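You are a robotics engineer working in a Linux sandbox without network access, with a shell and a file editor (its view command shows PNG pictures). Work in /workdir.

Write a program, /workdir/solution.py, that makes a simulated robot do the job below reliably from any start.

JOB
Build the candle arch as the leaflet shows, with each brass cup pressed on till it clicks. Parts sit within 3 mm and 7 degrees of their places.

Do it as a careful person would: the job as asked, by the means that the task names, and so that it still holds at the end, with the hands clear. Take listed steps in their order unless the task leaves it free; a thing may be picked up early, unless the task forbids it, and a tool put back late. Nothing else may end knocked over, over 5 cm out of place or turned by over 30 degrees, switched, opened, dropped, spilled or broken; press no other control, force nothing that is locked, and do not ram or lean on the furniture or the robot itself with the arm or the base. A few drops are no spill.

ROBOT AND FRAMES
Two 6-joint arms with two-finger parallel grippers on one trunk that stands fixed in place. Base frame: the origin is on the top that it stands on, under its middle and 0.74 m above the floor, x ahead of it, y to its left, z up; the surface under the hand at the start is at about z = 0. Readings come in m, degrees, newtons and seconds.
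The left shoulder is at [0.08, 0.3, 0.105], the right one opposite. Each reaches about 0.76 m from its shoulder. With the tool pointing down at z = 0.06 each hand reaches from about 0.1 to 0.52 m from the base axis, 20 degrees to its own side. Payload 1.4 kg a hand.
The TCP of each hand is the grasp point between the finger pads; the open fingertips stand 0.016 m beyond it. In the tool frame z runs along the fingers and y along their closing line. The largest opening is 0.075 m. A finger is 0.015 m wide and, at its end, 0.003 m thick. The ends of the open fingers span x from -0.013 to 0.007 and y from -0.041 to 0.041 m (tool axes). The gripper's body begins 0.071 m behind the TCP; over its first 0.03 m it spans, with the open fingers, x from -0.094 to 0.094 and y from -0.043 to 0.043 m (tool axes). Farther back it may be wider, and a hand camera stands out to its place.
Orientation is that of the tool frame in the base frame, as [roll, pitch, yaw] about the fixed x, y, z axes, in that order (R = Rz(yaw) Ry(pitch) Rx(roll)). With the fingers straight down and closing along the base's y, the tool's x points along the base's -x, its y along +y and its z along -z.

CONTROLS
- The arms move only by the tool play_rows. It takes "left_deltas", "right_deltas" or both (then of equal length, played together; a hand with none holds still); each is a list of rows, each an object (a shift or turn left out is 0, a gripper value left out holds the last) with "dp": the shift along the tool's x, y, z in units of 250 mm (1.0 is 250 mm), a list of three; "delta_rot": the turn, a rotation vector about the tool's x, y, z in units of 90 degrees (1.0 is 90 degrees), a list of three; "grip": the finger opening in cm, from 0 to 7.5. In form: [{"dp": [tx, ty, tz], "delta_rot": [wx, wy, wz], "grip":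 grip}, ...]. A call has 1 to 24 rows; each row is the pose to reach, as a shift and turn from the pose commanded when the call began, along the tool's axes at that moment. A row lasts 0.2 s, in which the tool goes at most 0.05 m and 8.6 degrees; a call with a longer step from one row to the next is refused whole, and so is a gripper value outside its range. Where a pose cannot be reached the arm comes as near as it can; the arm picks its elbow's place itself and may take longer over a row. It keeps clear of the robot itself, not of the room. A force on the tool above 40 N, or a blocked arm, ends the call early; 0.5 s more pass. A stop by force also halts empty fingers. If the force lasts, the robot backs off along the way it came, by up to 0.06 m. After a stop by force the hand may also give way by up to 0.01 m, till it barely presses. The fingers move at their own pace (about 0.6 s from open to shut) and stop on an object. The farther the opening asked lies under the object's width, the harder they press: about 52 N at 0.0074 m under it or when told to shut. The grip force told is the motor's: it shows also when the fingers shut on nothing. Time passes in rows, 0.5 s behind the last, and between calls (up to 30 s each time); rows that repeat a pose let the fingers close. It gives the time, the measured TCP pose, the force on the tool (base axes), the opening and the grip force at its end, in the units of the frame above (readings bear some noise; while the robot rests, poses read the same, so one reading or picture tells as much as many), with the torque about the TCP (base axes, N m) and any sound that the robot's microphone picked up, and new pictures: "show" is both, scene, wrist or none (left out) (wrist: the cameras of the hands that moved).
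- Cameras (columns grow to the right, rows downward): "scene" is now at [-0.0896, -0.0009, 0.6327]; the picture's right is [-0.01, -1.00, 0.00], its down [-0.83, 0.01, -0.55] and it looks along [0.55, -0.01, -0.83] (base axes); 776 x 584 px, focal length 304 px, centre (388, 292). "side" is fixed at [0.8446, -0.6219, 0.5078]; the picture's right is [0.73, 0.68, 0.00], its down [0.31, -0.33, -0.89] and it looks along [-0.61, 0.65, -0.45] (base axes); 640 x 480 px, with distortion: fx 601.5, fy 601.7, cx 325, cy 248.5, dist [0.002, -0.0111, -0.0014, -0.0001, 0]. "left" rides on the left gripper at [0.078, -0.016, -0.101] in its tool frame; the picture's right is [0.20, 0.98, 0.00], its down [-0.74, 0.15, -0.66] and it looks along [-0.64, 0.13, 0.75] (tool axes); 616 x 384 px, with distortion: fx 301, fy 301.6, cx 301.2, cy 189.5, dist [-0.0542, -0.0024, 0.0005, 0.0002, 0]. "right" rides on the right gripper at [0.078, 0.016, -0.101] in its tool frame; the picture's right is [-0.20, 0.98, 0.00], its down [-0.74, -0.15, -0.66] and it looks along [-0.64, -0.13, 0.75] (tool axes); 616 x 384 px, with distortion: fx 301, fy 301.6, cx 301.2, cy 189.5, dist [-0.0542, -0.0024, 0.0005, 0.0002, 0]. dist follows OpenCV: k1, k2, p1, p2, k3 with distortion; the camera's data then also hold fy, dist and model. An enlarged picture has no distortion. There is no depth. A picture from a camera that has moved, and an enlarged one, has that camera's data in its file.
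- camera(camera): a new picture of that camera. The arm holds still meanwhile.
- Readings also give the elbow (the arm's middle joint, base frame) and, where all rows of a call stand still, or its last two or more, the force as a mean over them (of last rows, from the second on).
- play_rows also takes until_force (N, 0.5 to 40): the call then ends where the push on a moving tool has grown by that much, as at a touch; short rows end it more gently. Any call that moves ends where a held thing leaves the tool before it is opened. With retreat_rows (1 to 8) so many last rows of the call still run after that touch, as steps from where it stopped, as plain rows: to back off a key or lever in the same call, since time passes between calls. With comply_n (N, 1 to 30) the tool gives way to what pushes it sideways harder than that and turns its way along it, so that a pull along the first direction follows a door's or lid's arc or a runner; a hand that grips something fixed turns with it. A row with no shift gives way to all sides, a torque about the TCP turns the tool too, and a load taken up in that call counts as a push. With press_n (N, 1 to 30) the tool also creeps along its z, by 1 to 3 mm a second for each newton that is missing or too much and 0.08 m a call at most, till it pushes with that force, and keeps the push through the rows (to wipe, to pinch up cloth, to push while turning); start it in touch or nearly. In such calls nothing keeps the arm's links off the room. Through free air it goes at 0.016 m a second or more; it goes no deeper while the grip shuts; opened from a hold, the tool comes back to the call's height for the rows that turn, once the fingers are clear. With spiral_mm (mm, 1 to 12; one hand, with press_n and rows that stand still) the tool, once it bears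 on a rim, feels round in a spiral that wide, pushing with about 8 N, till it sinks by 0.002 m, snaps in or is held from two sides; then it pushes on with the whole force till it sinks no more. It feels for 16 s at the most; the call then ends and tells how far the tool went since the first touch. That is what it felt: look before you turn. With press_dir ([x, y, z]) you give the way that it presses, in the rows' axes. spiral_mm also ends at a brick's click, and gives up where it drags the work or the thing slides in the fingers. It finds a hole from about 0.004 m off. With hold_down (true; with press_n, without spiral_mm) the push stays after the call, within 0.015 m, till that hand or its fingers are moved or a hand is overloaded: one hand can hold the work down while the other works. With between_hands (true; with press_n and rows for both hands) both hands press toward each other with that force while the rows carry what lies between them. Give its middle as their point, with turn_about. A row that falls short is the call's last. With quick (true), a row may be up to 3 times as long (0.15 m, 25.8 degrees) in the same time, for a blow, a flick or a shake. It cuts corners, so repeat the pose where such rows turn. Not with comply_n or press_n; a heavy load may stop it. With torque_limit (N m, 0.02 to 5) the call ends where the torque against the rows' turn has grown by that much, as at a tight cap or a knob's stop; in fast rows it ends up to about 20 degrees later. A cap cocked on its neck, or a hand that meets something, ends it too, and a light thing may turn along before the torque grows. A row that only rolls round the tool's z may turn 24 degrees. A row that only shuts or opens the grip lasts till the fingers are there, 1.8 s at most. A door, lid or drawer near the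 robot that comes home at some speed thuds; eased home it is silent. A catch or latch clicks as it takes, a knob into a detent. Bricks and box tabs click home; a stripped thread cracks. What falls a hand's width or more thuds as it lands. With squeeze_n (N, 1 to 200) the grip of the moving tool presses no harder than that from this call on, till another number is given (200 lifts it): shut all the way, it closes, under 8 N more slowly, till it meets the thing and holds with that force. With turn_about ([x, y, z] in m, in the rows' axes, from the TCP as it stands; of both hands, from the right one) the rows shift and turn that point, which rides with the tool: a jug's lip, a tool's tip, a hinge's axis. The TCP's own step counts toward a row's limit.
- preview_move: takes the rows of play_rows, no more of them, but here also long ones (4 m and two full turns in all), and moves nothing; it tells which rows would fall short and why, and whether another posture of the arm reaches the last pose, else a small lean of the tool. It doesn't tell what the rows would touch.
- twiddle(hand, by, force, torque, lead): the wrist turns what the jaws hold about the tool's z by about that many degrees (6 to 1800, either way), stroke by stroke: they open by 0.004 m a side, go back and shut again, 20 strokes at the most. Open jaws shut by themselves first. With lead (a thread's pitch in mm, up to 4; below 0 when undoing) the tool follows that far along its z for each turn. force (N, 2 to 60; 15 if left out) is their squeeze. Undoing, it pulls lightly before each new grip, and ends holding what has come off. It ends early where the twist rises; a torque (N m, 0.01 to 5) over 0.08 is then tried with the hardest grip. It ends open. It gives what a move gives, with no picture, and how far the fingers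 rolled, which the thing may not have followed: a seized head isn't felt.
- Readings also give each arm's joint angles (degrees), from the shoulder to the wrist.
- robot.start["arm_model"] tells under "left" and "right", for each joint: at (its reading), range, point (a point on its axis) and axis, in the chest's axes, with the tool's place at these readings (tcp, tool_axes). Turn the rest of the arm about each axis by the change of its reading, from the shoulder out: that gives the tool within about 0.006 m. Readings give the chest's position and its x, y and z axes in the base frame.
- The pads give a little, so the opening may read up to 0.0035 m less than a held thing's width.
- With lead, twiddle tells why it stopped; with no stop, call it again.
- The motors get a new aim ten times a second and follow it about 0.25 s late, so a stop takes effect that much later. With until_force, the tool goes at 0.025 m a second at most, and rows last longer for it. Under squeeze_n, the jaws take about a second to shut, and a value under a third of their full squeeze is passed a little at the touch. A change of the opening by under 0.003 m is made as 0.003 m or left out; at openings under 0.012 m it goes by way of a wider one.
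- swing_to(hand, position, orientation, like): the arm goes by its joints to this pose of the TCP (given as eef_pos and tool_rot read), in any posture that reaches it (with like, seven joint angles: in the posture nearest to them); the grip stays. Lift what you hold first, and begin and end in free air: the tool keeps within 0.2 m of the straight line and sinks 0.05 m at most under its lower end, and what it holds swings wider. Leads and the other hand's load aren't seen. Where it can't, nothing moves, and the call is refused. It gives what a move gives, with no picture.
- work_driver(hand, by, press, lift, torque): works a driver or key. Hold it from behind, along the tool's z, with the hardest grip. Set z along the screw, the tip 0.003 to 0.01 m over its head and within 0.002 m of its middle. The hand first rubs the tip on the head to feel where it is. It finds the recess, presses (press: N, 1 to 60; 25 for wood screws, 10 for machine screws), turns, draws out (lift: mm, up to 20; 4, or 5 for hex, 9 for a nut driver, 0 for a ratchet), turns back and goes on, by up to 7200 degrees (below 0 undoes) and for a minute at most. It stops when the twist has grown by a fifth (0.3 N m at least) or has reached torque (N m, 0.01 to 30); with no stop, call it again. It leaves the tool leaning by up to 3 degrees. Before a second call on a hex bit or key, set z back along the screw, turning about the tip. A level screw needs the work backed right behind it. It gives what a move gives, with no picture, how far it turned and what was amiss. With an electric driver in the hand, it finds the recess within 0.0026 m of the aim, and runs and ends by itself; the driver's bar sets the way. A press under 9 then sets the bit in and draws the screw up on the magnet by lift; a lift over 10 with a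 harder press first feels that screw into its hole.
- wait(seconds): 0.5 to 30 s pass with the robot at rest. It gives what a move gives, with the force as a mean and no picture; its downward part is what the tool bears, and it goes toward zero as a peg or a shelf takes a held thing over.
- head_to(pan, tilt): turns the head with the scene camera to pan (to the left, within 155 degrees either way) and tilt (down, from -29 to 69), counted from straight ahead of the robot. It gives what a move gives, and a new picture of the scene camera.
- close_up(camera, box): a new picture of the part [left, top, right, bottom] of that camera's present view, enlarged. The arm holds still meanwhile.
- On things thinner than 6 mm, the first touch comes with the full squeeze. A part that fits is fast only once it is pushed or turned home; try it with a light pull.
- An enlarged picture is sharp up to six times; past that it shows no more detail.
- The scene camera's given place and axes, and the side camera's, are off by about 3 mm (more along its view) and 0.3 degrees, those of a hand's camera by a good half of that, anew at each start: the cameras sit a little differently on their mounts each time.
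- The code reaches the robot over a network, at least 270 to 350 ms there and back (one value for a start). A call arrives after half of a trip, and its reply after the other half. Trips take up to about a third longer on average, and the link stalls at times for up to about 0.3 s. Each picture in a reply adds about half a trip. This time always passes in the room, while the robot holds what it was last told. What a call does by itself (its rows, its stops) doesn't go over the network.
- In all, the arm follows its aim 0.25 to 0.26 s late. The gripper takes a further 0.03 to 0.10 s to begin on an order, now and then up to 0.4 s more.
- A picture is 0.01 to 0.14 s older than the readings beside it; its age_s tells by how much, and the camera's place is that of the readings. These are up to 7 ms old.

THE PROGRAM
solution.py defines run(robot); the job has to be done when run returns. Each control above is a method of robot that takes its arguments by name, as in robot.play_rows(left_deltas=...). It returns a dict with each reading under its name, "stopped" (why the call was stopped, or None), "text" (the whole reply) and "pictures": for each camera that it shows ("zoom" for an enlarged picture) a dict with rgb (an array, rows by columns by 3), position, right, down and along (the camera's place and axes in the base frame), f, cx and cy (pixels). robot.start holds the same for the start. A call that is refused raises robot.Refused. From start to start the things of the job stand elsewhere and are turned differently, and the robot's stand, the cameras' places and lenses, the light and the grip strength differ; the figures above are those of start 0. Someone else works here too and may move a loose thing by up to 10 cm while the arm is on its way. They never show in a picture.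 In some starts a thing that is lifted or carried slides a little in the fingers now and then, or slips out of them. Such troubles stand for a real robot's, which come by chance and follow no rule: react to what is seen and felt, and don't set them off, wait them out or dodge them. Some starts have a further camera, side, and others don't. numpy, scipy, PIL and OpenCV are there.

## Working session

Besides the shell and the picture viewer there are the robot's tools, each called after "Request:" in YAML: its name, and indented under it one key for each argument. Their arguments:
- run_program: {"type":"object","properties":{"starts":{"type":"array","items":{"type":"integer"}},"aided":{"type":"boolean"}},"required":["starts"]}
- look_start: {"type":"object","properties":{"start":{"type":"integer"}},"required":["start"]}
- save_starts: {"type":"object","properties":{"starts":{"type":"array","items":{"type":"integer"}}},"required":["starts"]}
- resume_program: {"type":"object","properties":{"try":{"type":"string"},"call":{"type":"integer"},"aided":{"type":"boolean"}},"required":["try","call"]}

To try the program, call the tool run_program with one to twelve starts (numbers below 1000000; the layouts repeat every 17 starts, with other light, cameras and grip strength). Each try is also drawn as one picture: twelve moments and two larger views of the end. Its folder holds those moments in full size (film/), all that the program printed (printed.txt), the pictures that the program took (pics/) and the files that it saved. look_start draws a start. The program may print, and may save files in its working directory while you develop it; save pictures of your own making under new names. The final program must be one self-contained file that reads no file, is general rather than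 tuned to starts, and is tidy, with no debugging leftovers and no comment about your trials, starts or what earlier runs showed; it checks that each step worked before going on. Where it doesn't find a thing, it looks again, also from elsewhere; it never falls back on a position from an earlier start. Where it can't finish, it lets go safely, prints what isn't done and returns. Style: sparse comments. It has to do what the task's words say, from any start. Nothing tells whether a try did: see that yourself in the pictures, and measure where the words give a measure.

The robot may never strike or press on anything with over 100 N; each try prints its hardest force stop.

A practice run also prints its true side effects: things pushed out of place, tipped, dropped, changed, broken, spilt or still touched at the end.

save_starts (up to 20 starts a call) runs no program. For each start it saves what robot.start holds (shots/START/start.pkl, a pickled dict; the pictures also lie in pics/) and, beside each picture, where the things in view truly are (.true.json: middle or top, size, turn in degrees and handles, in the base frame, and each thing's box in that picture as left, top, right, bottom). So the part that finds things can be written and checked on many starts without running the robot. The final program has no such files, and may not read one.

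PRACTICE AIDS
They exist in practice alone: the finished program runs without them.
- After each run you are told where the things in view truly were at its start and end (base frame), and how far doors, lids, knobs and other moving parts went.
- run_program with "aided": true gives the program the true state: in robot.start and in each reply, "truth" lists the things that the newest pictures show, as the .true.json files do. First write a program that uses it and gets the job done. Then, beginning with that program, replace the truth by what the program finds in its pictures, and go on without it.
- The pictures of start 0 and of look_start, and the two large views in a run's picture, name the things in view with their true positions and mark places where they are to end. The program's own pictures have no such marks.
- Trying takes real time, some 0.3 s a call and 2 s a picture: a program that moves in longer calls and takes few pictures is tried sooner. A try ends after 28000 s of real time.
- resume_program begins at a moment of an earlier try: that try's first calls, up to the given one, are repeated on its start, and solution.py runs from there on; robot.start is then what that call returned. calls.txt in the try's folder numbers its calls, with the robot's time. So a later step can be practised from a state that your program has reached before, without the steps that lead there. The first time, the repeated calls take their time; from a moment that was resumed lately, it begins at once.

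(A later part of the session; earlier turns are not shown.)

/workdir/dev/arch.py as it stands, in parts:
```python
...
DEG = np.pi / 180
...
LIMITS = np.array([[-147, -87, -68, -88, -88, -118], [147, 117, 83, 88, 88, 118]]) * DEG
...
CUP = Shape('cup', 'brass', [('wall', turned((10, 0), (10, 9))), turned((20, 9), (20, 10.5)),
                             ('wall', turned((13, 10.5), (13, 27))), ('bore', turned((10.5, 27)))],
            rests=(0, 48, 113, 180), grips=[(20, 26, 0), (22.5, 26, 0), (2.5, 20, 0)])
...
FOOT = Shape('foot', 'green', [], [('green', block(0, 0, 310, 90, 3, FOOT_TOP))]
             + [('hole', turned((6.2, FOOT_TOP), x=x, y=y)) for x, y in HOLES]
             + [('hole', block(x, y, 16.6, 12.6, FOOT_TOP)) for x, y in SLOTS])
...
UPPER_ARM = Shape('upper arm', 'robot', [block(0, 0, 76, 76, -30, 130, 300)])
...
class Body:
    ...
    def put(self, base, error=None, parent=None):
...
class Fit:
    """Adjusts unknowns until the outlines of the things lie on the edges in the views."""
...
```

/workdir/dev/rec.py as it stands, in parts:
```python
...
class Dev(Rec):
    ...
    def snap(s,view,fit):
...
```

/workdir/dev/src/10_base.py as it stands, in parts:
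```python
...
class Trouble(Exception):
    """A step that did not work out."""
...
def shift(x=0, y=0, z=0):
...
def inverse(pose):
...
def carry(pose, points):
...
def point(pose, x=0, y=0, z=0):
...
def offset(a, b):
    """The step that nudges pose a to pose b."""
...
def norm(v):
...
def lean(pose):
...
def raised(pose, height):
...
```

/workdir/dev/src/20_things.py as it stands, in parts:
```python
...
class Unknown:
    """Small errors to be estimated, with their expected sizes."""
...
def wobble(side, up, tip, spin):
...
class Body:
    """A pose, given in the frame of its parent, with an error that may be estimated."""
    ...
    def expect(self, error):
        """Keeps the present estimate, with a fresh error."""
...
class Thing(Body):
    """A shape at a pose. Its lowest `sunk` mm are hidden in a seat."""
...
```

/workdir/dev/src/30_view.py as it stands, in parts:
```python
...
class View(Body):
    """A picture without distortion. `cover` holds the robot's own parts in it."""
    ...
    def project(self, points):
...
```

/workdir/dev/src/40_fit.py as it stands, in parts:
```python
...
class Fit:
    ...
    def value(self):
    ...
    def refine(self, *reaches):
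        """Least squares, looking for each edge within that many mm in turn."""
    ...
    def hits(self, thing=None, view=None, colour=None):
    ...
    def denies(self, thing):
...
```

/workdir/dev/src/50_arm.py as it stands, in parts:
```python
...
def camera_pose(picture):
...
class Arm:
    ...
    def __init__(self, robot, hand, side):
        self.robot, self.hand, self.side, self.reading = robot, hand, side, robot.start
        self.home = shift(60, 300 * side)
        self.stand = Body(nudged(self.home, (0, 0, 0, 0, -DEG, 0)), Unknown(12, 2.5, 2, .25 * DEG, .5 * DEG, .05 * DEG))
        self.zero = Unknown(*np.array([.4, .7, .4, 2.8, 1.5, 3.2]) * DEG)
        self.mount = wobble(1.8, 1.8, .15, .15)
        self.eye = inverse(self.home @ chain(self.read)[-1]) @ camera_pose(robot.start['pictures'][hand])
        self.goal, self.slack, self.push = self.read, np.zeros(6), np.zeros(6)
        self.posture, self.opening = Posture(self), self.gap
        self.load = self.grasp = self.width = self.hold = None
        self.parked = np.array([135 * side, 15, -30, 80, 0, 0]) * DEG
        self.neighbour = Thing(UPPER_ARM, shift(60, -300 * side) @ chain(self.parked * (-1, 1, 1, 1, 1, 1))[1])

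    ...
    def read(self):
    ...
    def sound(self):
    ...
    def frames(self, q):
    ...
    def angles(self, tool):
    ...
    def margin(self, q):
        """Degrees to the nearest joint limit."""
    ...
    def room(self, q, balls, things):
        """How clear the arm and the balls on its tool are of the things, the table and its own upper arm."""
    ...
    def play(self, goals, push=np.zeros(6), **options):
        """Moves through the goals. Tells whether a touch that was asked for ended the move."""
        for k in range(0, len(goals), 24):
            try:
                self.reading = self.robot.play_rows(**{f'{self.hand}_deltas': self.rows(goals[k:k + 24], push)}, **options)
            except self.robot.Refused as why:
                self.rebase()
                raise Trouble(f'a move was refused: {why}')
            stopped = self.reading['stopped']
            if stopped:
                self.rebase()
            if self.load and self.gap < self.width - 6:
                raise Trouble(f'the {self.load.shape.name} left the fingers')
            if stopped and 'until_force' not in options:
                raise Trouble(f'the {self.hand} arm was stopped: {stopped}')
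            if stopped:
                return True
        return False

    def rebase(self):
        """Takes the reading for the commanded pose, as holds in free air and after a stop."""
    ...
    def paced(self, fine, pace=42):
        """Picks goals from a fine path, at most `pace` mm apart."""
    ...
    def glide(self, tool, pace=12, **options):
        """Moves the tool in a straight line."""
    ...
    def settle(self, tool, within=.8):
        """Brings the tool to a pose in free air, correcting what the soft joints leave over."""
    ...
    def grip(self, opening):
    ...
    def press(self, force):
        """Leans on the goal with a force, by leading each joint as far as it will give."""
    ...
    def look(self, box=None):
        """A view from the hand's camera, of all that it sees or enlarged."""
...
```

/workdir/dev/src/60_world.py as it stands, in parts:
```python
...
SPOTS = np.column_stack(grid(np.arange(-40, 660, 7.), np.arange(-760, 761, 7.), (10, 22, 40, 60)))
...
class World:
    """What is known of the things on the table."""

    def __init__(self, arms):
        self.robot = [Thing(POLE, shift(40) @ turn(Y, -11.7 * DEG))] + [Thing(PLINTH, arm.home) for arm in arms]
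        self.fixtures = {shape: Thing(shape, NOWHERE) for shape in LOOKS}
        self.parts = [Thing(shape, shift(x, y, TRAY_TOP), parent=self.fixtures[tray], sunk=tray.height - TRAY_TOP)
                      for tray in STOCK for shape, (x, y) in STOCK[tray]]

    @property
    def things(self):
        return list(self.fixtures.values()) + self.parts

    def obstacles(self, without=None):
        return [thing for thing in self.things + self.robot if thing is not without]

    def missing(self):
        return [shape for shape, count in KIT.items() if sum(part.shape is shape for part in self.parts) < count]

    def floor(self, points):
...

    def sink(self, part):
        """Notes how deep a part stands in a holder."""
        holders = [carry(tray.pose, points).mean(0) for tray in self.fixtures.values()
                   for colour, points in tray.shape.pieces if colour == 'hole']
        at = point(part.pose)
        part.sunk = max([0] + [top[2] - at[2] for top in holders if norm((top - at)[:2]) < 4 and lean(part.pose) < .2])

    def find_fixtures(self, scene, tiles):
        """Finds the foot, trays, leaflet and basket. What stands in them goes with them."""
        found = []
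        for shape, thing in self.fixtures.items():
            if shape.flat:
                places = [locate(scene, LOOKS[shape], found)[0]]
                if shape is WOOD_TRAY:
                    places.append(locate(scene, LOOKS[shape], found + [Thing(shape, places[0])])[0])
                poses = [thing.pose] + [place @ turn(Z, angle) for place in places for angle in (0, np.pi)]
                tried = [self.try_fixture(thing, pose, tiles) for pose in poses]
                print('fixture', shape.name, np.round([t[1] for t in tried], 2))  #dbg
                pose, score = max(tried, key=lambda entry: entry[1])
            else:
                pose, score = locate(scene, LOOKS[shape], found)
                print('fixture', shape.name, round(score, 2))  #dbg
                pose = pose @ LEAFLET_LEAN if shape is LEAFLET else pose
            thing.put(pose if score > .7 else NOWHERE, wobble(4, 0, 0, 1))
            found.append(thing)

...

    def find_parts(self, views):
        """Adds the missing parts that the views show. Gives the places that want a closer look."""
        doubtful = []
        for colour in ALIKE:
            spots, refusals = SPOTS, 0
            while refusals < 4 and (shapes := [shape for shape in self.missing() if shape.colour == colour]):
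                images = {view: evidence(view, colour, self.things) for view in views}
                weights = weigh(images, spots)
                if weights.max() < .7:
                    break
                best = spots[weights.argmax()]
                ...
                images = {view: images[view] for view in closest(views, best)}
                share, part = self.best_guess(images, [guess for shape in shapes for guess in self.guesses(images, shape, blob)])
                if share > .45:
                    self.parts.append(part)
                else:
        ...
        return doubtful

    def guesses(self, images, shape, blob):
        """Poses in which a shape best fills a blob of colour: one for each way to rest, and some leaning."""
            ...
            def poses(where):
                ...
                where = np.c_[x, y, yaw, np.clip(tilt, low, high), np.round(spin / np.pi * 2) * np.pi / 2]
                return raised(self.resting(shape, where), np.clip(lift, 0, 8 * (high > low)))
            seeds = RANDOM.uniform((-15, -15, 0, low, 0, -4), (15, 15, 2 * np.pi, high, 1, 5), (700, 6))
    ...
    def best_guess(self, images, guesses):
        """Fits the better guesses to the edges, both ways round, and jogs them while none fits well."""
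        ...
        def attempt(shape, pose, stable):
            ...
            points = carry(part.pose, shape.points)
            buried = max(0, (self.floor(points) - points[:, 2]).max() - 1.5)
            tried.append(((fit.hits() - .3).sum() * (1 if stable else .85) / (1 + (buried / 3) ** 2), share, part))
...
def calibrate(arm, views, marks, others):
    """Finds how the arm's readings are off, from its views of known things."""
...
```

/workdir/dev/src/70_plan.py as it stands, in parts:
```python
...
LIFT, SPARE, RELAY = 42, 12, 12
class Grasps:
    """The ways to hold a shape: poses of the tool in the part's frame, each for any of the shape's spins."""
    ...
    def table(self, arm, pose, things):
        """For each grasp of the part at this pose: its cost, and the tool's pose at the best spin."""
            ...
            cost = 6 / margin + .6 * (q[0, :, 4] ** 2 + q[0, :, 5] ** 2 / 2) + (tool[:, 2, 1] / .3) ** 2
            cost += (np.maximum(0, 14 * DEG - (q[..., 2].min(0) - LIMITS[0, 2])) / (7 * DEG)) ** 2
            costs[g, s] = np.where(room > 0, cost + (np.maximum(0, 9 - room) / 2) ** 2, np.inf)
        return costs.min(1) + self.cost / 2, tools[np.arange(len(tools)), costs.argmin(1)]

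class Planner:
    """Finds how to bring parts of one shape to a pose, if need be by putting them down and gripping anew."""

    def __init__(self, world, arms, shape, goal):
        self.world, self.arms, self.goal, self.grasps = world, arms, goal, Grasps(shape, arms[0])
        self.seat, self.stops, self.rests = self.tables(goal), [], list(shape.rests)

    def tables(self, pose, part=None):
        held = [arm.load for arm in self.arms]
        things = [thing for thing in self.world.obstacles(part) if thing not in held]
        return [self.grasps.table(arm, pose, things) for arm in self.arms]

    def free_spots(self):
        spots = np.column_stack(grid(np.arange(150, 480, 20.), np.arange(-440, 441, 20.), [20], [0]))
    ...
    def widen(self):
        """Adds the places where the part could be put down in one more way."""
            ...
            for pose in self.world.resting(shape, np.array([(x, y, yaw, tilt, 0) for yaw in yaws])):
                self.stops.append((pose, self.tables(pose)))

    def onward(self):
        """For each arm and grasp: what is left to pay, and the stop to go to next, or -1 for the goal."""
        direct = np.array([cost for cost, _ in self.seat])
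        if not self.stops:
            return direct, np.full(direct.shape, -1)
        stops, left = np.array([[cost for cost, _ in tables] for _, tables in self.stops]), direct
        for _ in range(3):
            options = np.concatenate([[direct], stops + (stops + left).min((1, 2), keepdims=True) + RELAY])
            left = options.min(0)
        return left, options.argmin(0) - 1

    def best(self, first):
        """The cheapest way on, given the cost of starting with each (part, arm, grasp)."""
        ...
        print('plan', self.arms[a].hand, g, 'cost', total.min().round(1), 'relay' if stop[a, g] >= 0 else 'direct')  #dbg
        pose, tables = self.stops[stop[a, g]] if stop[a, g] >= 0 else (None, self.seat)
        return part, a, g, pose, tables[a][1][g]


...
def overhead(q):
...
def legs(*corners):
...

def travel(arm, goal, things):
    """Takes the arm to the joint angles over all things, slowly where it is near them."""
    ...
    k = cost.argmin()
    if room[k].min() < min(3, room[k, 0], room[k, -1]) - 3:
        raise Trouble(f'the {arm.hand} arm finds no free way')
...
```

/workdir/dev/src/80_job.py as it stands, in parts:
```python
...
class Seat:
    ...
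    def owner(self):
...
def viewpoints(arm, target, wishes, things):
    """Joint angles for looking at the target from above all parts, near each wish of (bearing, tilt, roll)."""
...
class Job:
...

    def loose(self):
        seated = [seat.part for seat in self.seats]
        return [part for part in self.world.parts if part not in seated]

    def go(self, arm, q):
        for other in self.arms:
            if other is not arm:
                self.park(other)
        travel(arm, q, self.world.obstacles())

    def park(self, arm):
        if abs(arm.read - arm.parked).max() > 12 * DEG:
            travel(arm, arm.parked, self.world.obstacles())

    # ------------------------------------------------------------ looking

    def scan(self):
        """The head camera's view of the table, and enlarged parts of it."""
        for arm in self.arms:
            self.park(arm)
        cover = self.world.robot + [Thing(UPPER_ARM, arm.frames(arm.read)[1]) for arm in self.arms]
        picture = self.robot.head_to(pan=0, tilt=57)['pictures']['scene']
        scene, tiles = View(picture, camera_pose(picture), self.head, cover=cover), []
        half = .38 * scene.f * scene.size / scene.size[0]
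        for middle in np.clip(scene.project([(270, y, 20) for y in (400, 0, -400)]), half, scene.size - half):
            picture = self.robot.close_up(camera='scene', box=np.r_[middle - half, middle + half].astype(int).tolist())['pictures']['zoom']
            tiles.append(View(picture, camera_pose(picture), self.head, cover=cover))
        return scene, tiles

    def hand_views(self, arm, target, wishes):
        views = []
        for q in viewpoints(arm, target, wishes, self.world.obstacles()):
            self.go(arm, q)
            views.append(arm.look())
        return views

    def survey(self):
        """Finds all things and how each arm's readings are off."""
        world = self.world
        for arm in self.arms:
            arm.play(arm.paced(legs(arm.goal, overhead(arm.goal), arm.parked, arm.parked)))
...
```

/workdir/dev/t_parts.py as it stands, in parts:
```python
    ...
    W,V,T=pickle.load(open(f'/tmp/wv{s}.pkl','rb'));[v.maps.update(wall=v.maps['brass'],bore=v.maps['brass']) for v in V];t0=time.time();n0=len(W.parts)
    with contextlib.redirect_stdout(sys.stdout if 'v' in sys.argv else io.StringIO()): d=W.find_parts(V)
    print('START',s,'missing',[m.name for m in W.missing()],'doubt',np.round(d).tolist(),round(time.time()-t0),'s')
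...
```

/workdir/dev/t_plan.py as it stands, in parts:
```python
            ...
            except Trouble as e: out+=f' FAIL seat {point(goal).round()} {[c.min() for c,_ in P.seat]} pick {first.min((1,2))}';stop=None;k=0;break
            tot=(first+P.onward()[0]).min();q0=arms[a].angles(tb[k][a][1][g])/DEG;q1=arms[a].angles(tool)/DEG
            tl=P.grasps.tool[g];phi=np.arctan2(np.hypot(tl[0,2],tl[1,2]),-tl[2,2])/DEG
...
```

View /workdir/dev/m.png

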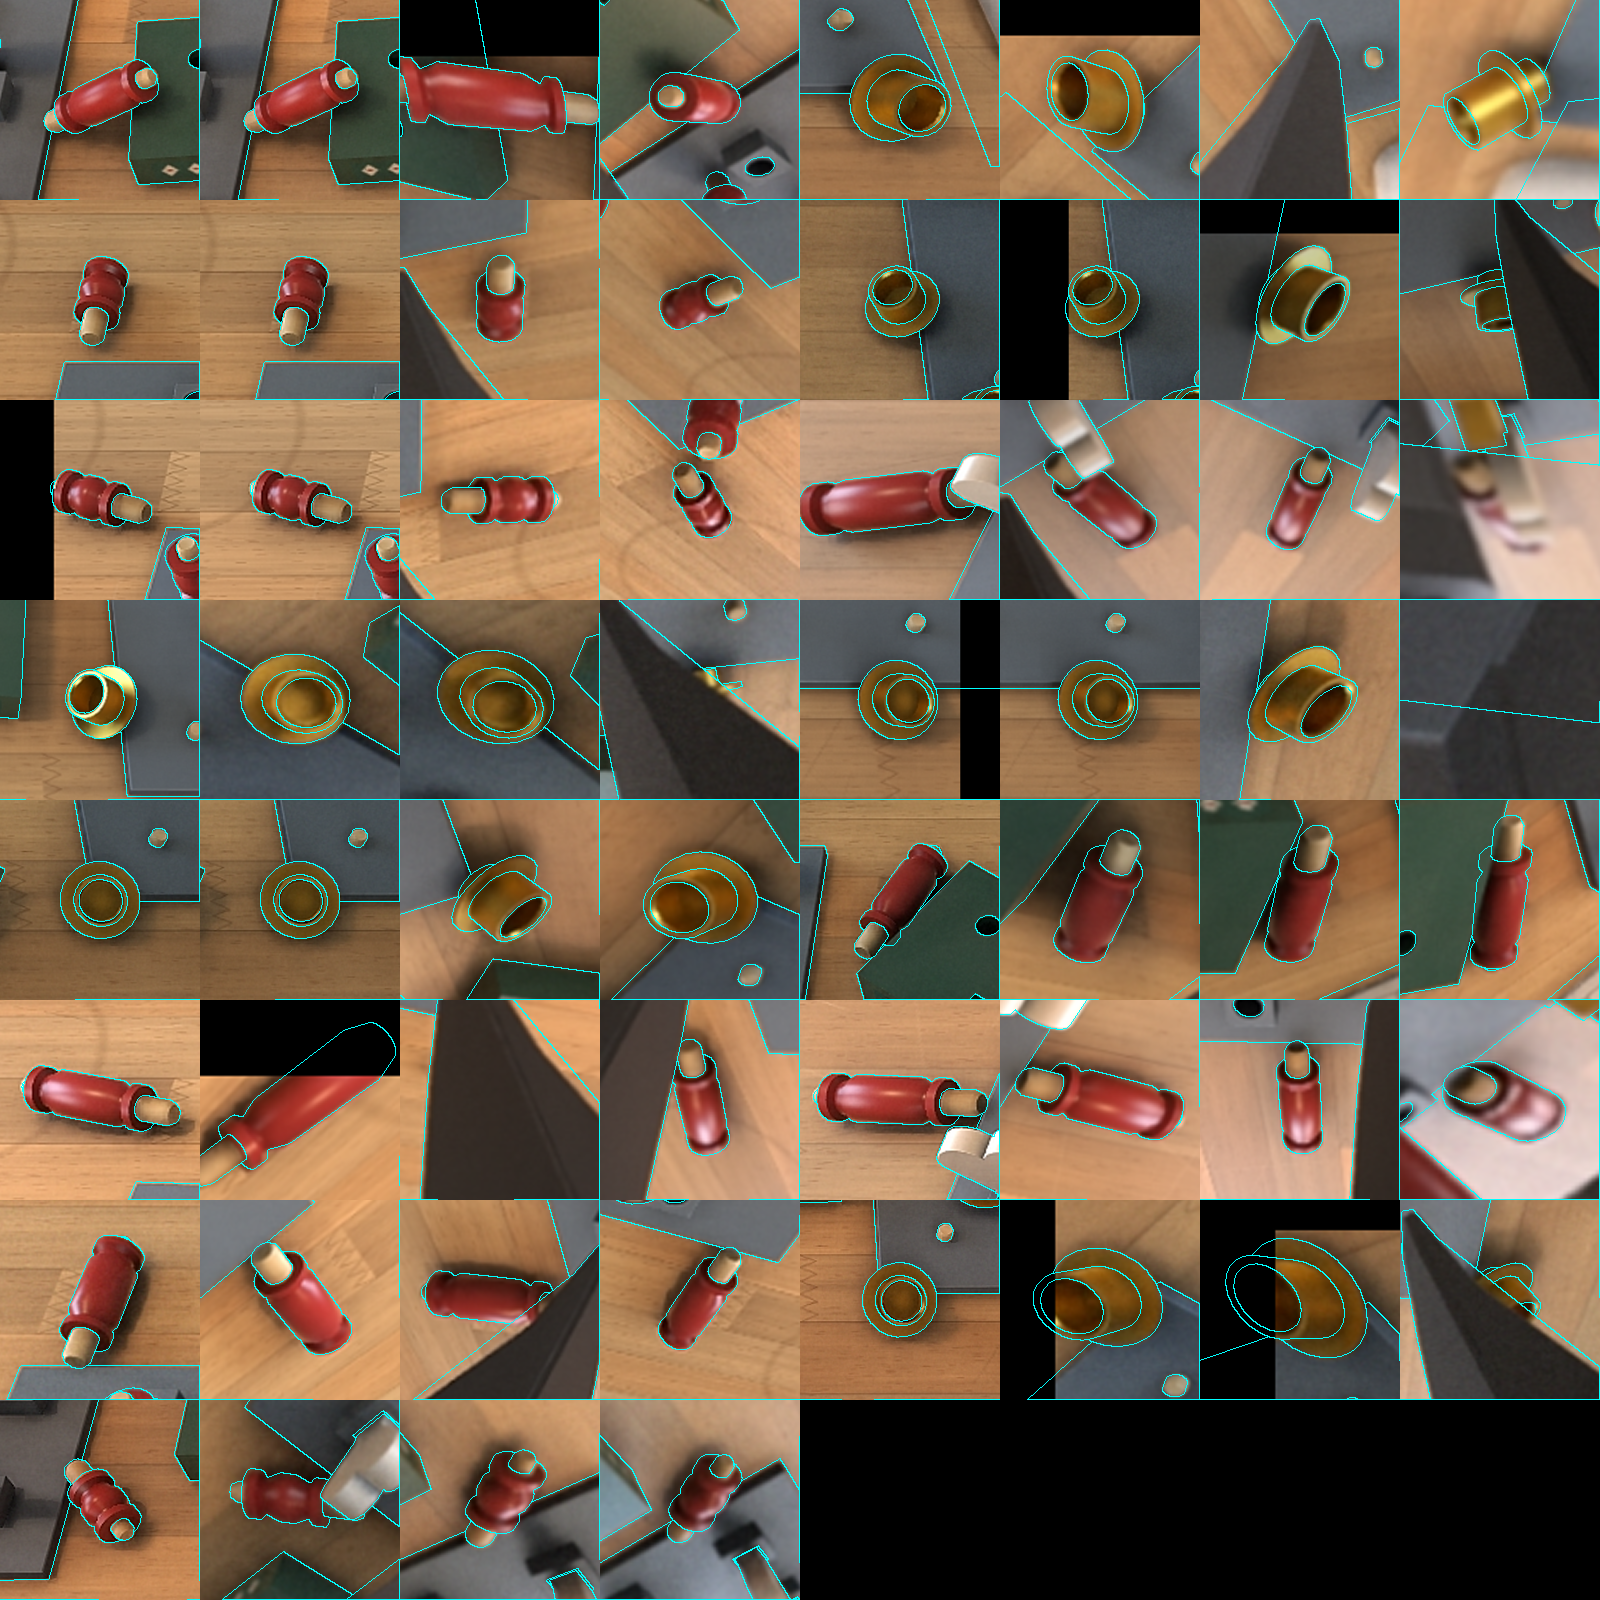

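```bash
cd /workdir && python3 - <<'EOF'
p='dev/src/60_world.py';s=open(p).read()
s=s.replace("np.clip(lift, 0, 8 * (high > low)))","np.clip(lift, -6, 8) * (high > low))")
a=s.index("    def sink(");b=s.index("    def find_fixtures(")
s=s[:a]+'''    def sink(self, part):
        """Notes how deep a part stands in a hole."""
        rims = [carry(thing.pose, points).mean(0) - point(part.pose) for thing in self.things
                for colour, points in thing.shape.pieces if colour in ('hole', 'bore')]
        part.sunk = max([0] + [rim[2] for rim in rims if norm(rim[:2]) < 4 and rim[2] < 20 and lean(part.pose) < .2])

'''+s[b:]
s=s.replace('''    def find_parts(self, views):
        """Adds the missing parts that the views show. Gives the places that want a closer look."""
        doubtful = []
''','''    def find_parts(self, views, seats):
        """Adds the missing parts that the views show, loose or in the open seats. Gives the places that want a closer look."""
        doubtful = []
''')
s=s.replace("""            spots, refusals = SPOTS, 0
""","""            spots, refusals = np.vstack([SPOTS] + [point(seat.pose, z=seat.depth + 8) for seat in seats]), 0
""")
s=s.replace("""                share, part = self.best_guess(images, [guess for shape in shapes for guess in self.guesses(images, shape, blob)])
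""","""                guesses = [guess for shape in shapes for guess in self.guesses(images, shape, blob)]
                guesses += [(max(guess[0] for guess in guesses), seat.shape, raised(seat.pose, height), True) for seat in seats
                            for height in (0, 6) if seat.shape in shapes and norm((point(seat.pose) - best)[:2]) < 40]
                share, part = self.best_guess(images, guesses)
""")
s=s.replace("points[:, 2]).max() - 1.5)","points[:, 2]).max() - part.sunk - 1.5)")
s=s.replace("""        return [thing for thing in self.things + self.robot if thing is not without]
""","""        return [thing for thing in self.things + self.robot if thing is not without]

    def forget(self, part):
        self.parts = [other for other in self.parts if other is not part]
""")
open(p,'w').write(s)

p='dev/src/70_plan.py';s=open(p).read()
s=s.replace("""            cost += (np.maximum(0, 14 * DEG - (q[..., 2].min(0) - LIMITS[0, 2])) / (7 * DEG)) ** 2
""","""            cost += (np.maximum(0, -42 - q[..., 2].min(0) / DEG) / 9) ** 2
""")
a=s.index("class Planner:");b=s.index("    def free_spots(")
s=s[:a]+'''class Planner:
    """Finds how to bring a part to a pose, if need be by putting it down and gripping anew. With no pose, any free spot will do."""

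    def __init__(self, world, arms, shape, goal):
        self.world, self.arms, self.grasps = world, arms, Grasps(shape, arms[0])
        self.seat, self.stops, self.rests = None if goal is None else self.tables(goal), [], list(shape.rests)
        if goal is None:
            self.widen()

    def tables(self, pose, part=None):
        return [self.grasps.table(arm, pose, self.world.obstacles(part)) for arm in self.arms]

'''+s[b:]
a=s.index("    def onward(");b=s.index("    def best(")
s=s[:a]+'''    def onward(self):
        """For each arm and grasp: what is left to pay, and the stop to go to next, or -1 for the goal."""
        stops = np.array([[cost for cost, _ in tables] for _, tables in self.stops]).reshape(-1, 2, len(self.grasps.cost))
        if self.seat is None:
            return stops.min(0), stops.argmin(0)
        left = direct = np.array([cost for cost, _ in self.seat])
        for _ in range(3):
            options = np.concatenate([[direct], stops + (stops + left).min((1, 2), keepdims=True) + RELAY])
            left = options.min(0)
        return left, options.argmin(0) - 1

'''+s[b:]
s=s.replace("def travel(arm, goal, things):","def travel(arm, goal, things, anyway=False):")
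s=s.replace("    if room[k].min() < min(3, room[k, 0], room[k, -1]) - 3:","    print('    travel', arm.hand, k, room[k, [0, -1]].round(), room[k].min().round(), cost[k].round(1))  #dbg\n    if room[k].min() < min(3, room[k, 0], room[k, -1]) - 3 and not anyway:")
open(p,'w').write(s)

p='dev/src/50_arm.py';s=open(p).read()
a=s.index("    @property\n    def sound(");b=s.index("    @property\n    def tool(")
s=s[:a]+s[b:]
s=s.replace("""        self.load = self.grasp = self.width = self.hold = None
""","""        self.load = self.grasp = self.width = self.hold = None
        self.clicked = False
""")
s=s.replace("""            stopped = self.reading['stopped']
""","""            stopped = self.reading['stopped']
            self.clicked |= any(sound in self.reading.get('heard', '') for sound in ('snap', 'click'))
            if self.reading.get('heard') or stopped and 'as was asked' not in stopped: print('  !!', self.reading.get('heard'), stopped)  #dbg
""")
open(p,'w').write(s)

p='dev/src/80_job.py';s=open(p).read()
a=s.index("    def loose(self):")
s=s[:a]+'''    def loose(self):
        seated = [seat.part for seat in self.seats]
        return [part for part in self.world.parts if part not in seated]

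    def go(self, arm, q):
        for other in self.arms:
            if other is not arm:
                self.park(other)
        travel(arm, q, self.world.obstacles())

    def park(self, arm):
        if abs(arm.read - arm.parked).max() > 12 * DEG:
            travel(arm, arm.parked, self.world.obstacles(), anyway=True)

    # ------------------------------------------------------------ looking

    def scan(self):
        """The head camera's view of the table, and enlarged parts of it."""
        for arm in self.arms:
            self.park(arm)
        cover = self.world.robot + [Thing(UPPER_ARM, arm.frames(arm.read)[1]) for arm in self.arms]
        picture = self.robot.head_to(pan=0, tilt=57)['pictures']['scene']
        scene, tiles = View(picture, camera_pose(picture), self.head, cover=cover), []
        half = .38 * scene.f * scene.size / scene.size[0]
        for middle in np.clip(scene.project([(270, y, 20) for y in (400, 0, -400)]), half, scene.size - half):
            picture = self.robot.close_up(camera='scene', box=np.r_[middle - half, middle + half].astype(int).tolist())['pictures']['zoom']
            tiles.append(View(picture, camera_pose(picture), self.head, cover=cover))
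        return scene, tiles

    def hand_views(self, arm, target, wishes):
        views = []
        for q in viewpoints(arm, target, wishes, self.world.obstacles()):
            arm.opening = 75
            self.go(arm, q)
            views.append(arm.look())
        return views

    def survey(self):
        """Finds all things and how each arm's readings are off."""
        world = self.world
        for arm in self.arms:
            arm.play(arm.paced(legs(arm.goal, overhead(arm.goal), arm.parked, arm.parked)))
        scene, views = self.scan()
        world.find_fixtures(scene, views)
        marks = [thing for thing in world.fixtures.values() if thing.shape.flat]
        unknowns = [self.head] + [thing.error for thing in marks]
        Fit(views, marks + world.parts, unknowns, world.things).refine(2, 1)
        fingers = []
        for arm in self.arms:
            tray = min(marks[1:], key=lambda thing: norm(thing.middle - point(arm.home)))
            side = arm.side
            seen = self.hand_views(arm, tray.middle, [(70 * side, 5, 0), (0, 0, 0), (-70 * side, 5, 0)])
            seen += self.hand_views(arm, self.foot.middle, [(-70 * side, 5, -20), (0, 30, 0), (20, 0, 25), (75 * side, 5, 0)])
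            for view in calibrate(arm, seen, marks + world.parts, world.things):
                views.append(view)
                unknowns += view.unknowns
                fingers += view.cover[:2]
        fit = Fit(views, marks + world.parts + fingers, unknowns, world.things).refine(3, 2, 1.2, .8)
        print('stock', np.round([fit.share(part) for part in world.parts], 2))  #dbg
        world.parts = [part for part in world.parts if not fit.denies(part)]
        self.search(views + [scene], sure=True)

    def review(self):
        """Checks that all things are where they are thought to be, and finds those that are not."""
        world = self.world
        scene, tiles = self.scan()
        world.find_fixtures(scene, tiles)
        for part in list(world.parts):
            if not part.parent:
                part.expect(wobble(1.5, 0, 0, 2))
            fit = Fit(tiles, [part], [part.error], world.things).refine(2.5, 1.5)
            print('review', part.shape.name, part.middle.round(), round(fit.share(), 2), len(fit.hits()))  #dbg
            if fit.denies(part):
                world.forget(part)
        for seat in self.seats:
            if seat.part not in world.parts or seat.owner is None:
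                world.forget(seat.part)
                seat.part = None
        if hasattr(self.robot, 'snap'): self.robot.snap(tiles[1], fit)  #dbg
        self.search(tiles + [scene], sure=False)

    def search(self, views, sure):
        """Finds the missing parts, looking closer at doubtful ones, and all over the table if need be."""
        world, sweep = self.world, [np.array([x, y, 15.]) for y in (-480, -240, 0, 240, 480) for x in (150, 420)]
        known, seats = list(world.parts), [seat for seat in self.seats if seat.owner and not seat.part]
        looked = []
        for _ in range(4):
            doubtful = world.find_parts(views, seats)
            doubtful += [part.middle for part in world.parts if part not in known and not sure]
            targets = [at for k, at in enumerate(doubtful) if all(norm(at - other) > 30 for other in looked + doubtful[:k])]
            wishes = [(-45, 0, 0), (45, 0, 0)]
            if not targets and world.missing():
                targets, sweep, wishes = sweep, [], [(0, 0, 0)]
            print('search: missing', [shape.name for shape in world.missing()], 'looks at', np.round(targets).tolist())  #dbg
            if not targets:
                return
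            for at in sorted(targets, key=lambda at: at[1]):
                views = views + self.hand_views(self.arms[int(at[1] < 0)], at, wishes)
            looked += targets if len(wishes) > 1 else []
            world.parts = [part for part in world.parts if part in known or all(norm(part.middle - at) > 30 for at in targets)]
        world.find_parts(views, seats)

    def align(self, arm, things, unknowns, at, view=None):
        """Takes a picture and fits the things to it, helped by what stands around the place."""
        view = view or arm.look()
        near = [thing for thing in self.world.things if thing.shape.colour != 'other' and norm(thing.middle - at) < 120 + thing.shape.size]
        for thing in near:
            if thing not in things and not thing.parent:
                thing.expect(wobble(1.5, 0, 0, .4))
                unknowns = unknowns + [thing.error]
        fit = Fit([view], near + things, unknowns + [arm.posture.error], self.world.things).refine(4, 2.5, 1.5, 1, .7)
        if hasattr(self.robot, 'snap'): self.robot.snap(view, fit)  #dbg
        return fit

    def check_hold(self, arm, things, unknowns, at):
        """Sees how the part sits in the fingers, also after it has slid."""
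        load, view = arm.load, arm.look()
        arm.hold.expect(Unknown(1, .5, 2, .7 * DEG, 2 * DEG, .7 * DEG * (len(load.shape.spins) == 2)))
        tight = Fit([view], [load], [arm.hold.error], self.world.things).refine(4, 2.5, 1.5, 1)
        pose, error = arm.hold.base, arm.hold.error
        arm.hold.put(pose, Unknown(2.5, .5, 7, .7 * DEG, 9 * DEG, 0), arm.hold.parent)
        wide = Fit([view], [load], [arm.hold.error], self.world.things).search(5, 2.5).refine(3, 2, 1.5, 1)
        print('  hold tight', round(tight.share(), 2), tight.hits().sum().round(), (error.value / (1, 1, 1, DEG, DEG, DEG)).round(1), 'wide', round(wide.share(), 2), wide.hits().sum().round(), (arm.hold.error.value / (1, 1, 1, DEG, DEG, DEG)).round(1))  #dbg
        if wide.share() < tight.share() + .06:
            arm.hold.put(pose, error, arm.hold.parent)
        fit = self.align(arm, things + [load], unknowns + [arm.hold.error], at, view)
        return fit

    # ------------------------------------------------------------ handling

    def pick(self, arm, part, grasps, g, tool):
        grasp, back, name = inverse(part.pose) @ tool, shift(z=-grasps.back[g]), part.shape.name
        arm.opening = grasps.width[g] + SPARE
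        self.go(arm, arm.angles(tool @ back))
        if not part.parent:
            part.expect(wobble(2, .5, 1, 4 * (lean(part.pose) > .15)))
        before = part.middle  #dbg
        fit = self.align(arm, [part], [part.error], part.middle)
        print('pick', part.shape.name, part.middle.round(1), 'moved', (part.middle - before).round(1), 'share', round(fit.share(part), 2), len(fit.hits(part)), 'q', (arm.read / DEG).round())  #dbg
        self.world.forget(part)
        if fit.denies(part):
            raise Trouble(f'the {name} is not where it was')
        tool = part.pose @ grasp
        arm.settle(tool @ back, 1.5)
        if arm.glide(tool @ shift(z=-6), pace=5, until_force=10):
            raise Trouble(f'the fingers met something on the way to the {name}')
        arm.settle(tool, 1.2)
        miss = point(inverse(arm.tool) @ tool) * (1, 0, 1)
        arm.grip(0)
        print('  gap', round(arm.gap, 1), 'miss', miss.round(1), 'force', arm.force)  #dbg
        if abs(arm.gap + 1.6 - grasps.width[g]) > 2.5:
            raise Trouble(f'the fingers missed the {name}')
        pinch = Body(shift(*miss) @ inverse(grasps.tool[g]) @ grasps.pinch[g], parent=arm.posture)
        arm.hold, arm.grasp, arm.width = Body(np.eye(4), parent=pinch), g, grasps.width[g]
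        arm.load = Thing(part.shape, inverse(grasps.pinch[g]), parent=arm.hold)
        arm.glide(raised(tool, LIFT))

    def release(self, arm, grasps):
        """Opens the fingers and draws them back. Gives the part as it was left."""
        part, tool = Thing(arm.load.shape, arm.tool @ arm.in_hand), arm.tool
        arm.load = None
        self.world.parts.append(part)
        arm.grip(arm.width + SPARE)
        arm.rebase()
        arm.glide(tool @ shift(z=-grasps.back[arm.grasp]))
        return part

    def push_home(self, arm, seat):
        """Lowers the held part into its seat and presses it. Tells whether it is home."""
        def height():
            return point(inverse(seat.pose) @ arm.tool @ arm.in_hand)[2]
        arm.clicked = False
        free = arm.force  #dbg
        touched = arm.glide(raised(arm.tool, -height() - 5), pace=2.5, until_force=7)
        print('  down', touched, point(inverse(seat.pose) @ arm.tool @ arm.in_hand).round(1), (arm.force - free).round(1))  #dbg
        if height() > seat.depth - 2.5 and not arm.clicked:
            return False
        for forces in [range(15, 56, 8)] if seat.shape is CUP else [[15], [25, 35]]:
            for force in forces:
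                if not arm.clicked and abs(arm.force[2]) < 33:
                    arm.press(np.array([0, 0, -force]))
                    print('  press', force, point(inverse(seat.pose) @ arm.tool @ arm.in_hand).round(1), (arm.force - free).round(1))  #dbg
            arm.press(np.zeros(3))
            print('  eased', point(inverse(seat.pose) @ arm.tool @ arm.in_hand).round(1), (arm.force - free).round(1))  #dbg
            if height() < 2:
                break
        return arm.clicked if seat.shape is CUP else height() < 4

    def insert(self, arm, seat, grasps, tool):
        spin, name = inverse(seat.pose) @ tool @ inverse(grasps.tool[arm.grasp]), seat.shape.name

        def over(height):
            return seat.pose @ shift(z=height) @ spin @ inverse(arm.in_hand)
        self.go(arm, arm.angles(over(LIFT)))
        for attempt in range(5):
            self.foot.expect(wobble(1.5, 0, 0, .4))
            fit = self.check_hold(arm, [self.foot, seat.owner], seat.owner.unknowns, point(seat.pose))
            print('insert', name, 'share', round(fit.share(arm.load), 2), round(fit.share(seat.owner), 2), round(fit.share(self.foot), 2), 'hold', (arm.hold.error.value / (1, 1, 1, DEG, DEG, DEG)).round(1), 'foot', self.foot.error.value[:2].round(1), 'owner', (seat.owner.error.value[3:5] / DEG).round(1), 'q', (arm.read / DEG).round())  #dbg
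            if fit.denies(seat.owner) or fit.denies(self.foot):
                raise Trouble(f'the {seat.owner.shape.name} is not where it was')
            arm.settle(over(seat.depth + 4), .7)
            print('  above', point(inverse(seat.pose) @ arm.tool @ arm.in_hand).round(1))  #dbg
            if self.push_home(arm, seat):
                break
            arm.rebase()
            arm.glide(raised(arm.tool, over(LIFT - 4)[2, 3] - arm.tool[2, 3]))
        else:
            raise Trouble(f'the {name} does not go in')
        part = self.release(arm, grasps)
        part.put(seat.place @ spin, Unknown(.3, .3, 3, 1.5 * DEG, 1.5 * DEG, 0), seat.owner)
        part.sunk = seat.depth * (seat.shape is not CUP)
        self.foot.expect(wobble(1.5, 0, 0, .4))
        fit = self.align(arm, [part, self.foot], part.unknowns, part.middle)
        print('  left', round(fit.share(part), 2), round(fit.share(part, colour='beech'), 2), (part.error.value / (1, 1, 1, DEG, DEG, DEG)).round(1), 'foot', self.foot.error.value[:2].round(1))  #dbg
        if fit.denies(part) or part.error.value[2] > 3.5 and seat.shape is not CUP:
            self.world.forget(part)
            raise Trouble(f'the {name} does not sit right')
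        part.put(seat.place @ spin, Unknown(.3, .3, .3, 1.2 * DEG, 1.2 * DEG, 0), seat.owner)
        seat.part = part

    def put_down(self, arm, grasps, tool):
        pose = tool @ inverse(grasps.tool[arm.grasp])
        self.go(arm, arm.angles(raised(pose, LIFT) @ inverse(arm.in_hand)))
        self.check_hold(arm, [], [], point(pose))
        tool = pose @ inverse(arm.in_hand)
        arm.settle(raised(tool, 7), 1.5)
        arm.glide(raised(tool, -7), pace=2, until_force=4)
        print('put down', (offset(pose, arm.tool @ arm.in_hand) / (1, 1, 1, DEG, DEG, DEG)).round(1), point(pose).round(), round(lean(pose) / DEG), arm.force)  #dbg
        part = self.release(arm, grasps)
        part.put(pose)
        return part

    def move(self, parts, seat=None):
        """Brings the handiest of the parts into the seat, or else to a free spot."""
        planner = Planner(self.world, self.arms, parts[0].shape, seat and seat.pose)
        for _ in range(4):
            picks = [planner.tables(part.pose, part) for part in parts]
            k, a, g, stop, tool = planner.best(np.array([[cost for cost, _ in tables] for tables in picks]))
            arm = self.arms[a]
            self.pick(arm, parts[k], planner.grasps, g, picks[k][a][1][g])
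            if not stop:
                return self.insert(arm, seat, planner.grasps, tool)
            parts = [self.put_down(arm, planner.grasps, tool)]
            if not seat:
                return
        raise Trouble(f'the {seat.shape.name} cannot be gripped as its seat needs')

    def free_hands(self):
        """Puts down what a hand still holds, and lifts the hands clear."""
        reading = self.robot.wait(seconds=1)
        for a, arm in enumerate(self.arms):
            arm.reading = reading
            arm.rebase()
            if arm.load and arm.gap < arm.width - 6:
                arm.load = None
            if not arm.load:
                arm.grip(min(75, max(arm.opening, arm.gap + SPARE * (arm.opening == 0))))
            if arm.tool[2, 3] < 200 and arm.margin(arm.angles(raised(arm.tool, 30))) > 0:
                arm.glide(raised(arm.tool, 30))
            if arm.load:
                planner = Planner(self.world, self.arms, arm.load.shape, None)
                first = np.full((1, 2, len(planner.grasps.cost)), np.inf)
                first[0, a, arm.grasp] = 0
                self.put_down(arm, planner.grasps, planner.best(first)[-1])

    def assemble(self):
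        for seat in self.seats:
            if seat.part:
                continue
            for part in self.loose():
                if (abs(point(inverse(self.foot.pose), *part.middle)[:2]) < FOOT.solids[0][1][:2]).all():
                    self.move([part])
            parts = [part for part in self.loose() if part.shape is seat.shape]
            if not parts:
                raise Trouble(f'a {seat.shape.name} cannot be found')
            self.move(parts, seat)

    def build(self):
        self.survey()
        failed = False
        for _ in range(12):
            try:
                if failed:
                    self.free_hands()
                    self.review()
                self.assemble()
                self.review()
                if all(seat.part for seat in self.seats):
                    return print('The candle arch is built.')
            except Trouble as trouble:
                print(f'Trying again, since {trouble}.')
                failed = True
        print('Not done:', ', '.join(seat.shape.name for seat in self.seats if not seat.part))


def run(robot):
    Job(robot).build()
'''
open(p,'w').write(s)
p='dev/src/70_plan.py';s=open(p).read()
s=s.replace("""        pose, tables = self.stops[stop[a, g]] if stop[a, g] >= 0 else (None, self.seat)
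        return part, a, g, pose, tables[a][1][g]
""","""        tables = self.stops[stop[a, g]] if stop[a, g] >= 0 else self.seat
        return part, a, g, stop[a, g] >= 0, tables[a][1][g]
""")
s=s.replace("self.stops.append((pose, self.tables(pose)))","self.stops.append(self.tables(pose))").replace("for _, tables in self.stops]","for tables in self.stops]")
open(p,'w').write(s)
for f in ('dev/t_find.py','dev/t_parts.py'):
    s=open(f).read().replace("W.find_parts(V)","W.find_parts(V,[])");open(f,'w').write(s)
s=open('dev/t_plan.py').read().replace("tot=(first+","stop=tool@inverse(P.grasps.tool[g]) if stop else None;tot=(first+");open('dev/t_plan.py','w').write(s)
EOF
python3 dev/build.py; export OMP_NUM_THREADS=1 OPENBLAS_NUM_THREADS=1; (python3 dev/t_parts.py v 0 | grep "BEST med\|START" | cut -c1-170; python3 dev/t_plan.py 0 1 2 3 6 7 > /tmp/a.txt) & python3 dev/t_plan.py 9 10 11 13 14 16 > /tmp/b.txt; wait; cat /tmp/a.txt /tmp/b.txt
```

```text
1480 lines
   BEST medium column [325.5 196.4  29. ] 54 [(np.float64(0.88), np.float64(236.9), 54), (np.float64(0.64), np.float64(177.9), 125), (np.float64(0.41), np.float64(65.1), 
   BEST medium column [364.4 269.3  47. ] 0 [(np.float64(0.91), np.float64(235.3), 0), (np.float64(0.9), np.float64(198.8), 0)] 2
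START 0 missing [] doubt [[326.0, 196.0, 29.0]] 12 s
START 0
   total 25
START 1
   total 26
START 2
   short : [l c19 h33 phi128 j56 4,-5>19,-29 via [ 171. -221.] 90 42.6s] [r c4 h39 phi53 j56 17,25>20,-19 1.0s]
   total 66
START 3
   total 28
START 6
   heart: [r c10 h33 phi53 j56 21,-18>53,-100 0.1s]
   short : [l c20 h39 phi60 j56 -32,-48>34,-28 7.5s]
   total 28
START 7
   medium: [l c20 h45 phi90 j56 -1,-31>-1,-31 via [142. 252.] 90 68.6s] [l c4 h45 phi60 j56 -14,-14>-17,18 1.6s]
   total 99
START 9
   total 29
START 10
   medium: [l c22 h57 phi98 j56 -10,3>8,-66 via [198. 412.] 90 63.9s] [l c3 h45 phi45 j56 -27,-30>-3,4 1.2s]
   total 87
START 11
   total 26
START 13
   medium: [l c20 h45 phi120 j56 30,-63>15,-26 via [122. 108.] 90 71.8s] [r c4 h45 phi53 j56 40,101>-19,18 1.6s]
   total 99
START 14
   medium: [l c18 h45 phi128 j56 -17,20>15,-26 via [142.  28.] 90 70.1s] [r c3 h45 phi45 j56 47,83>-2,6 1.5s]
   total 96
START 16
   total 27
```

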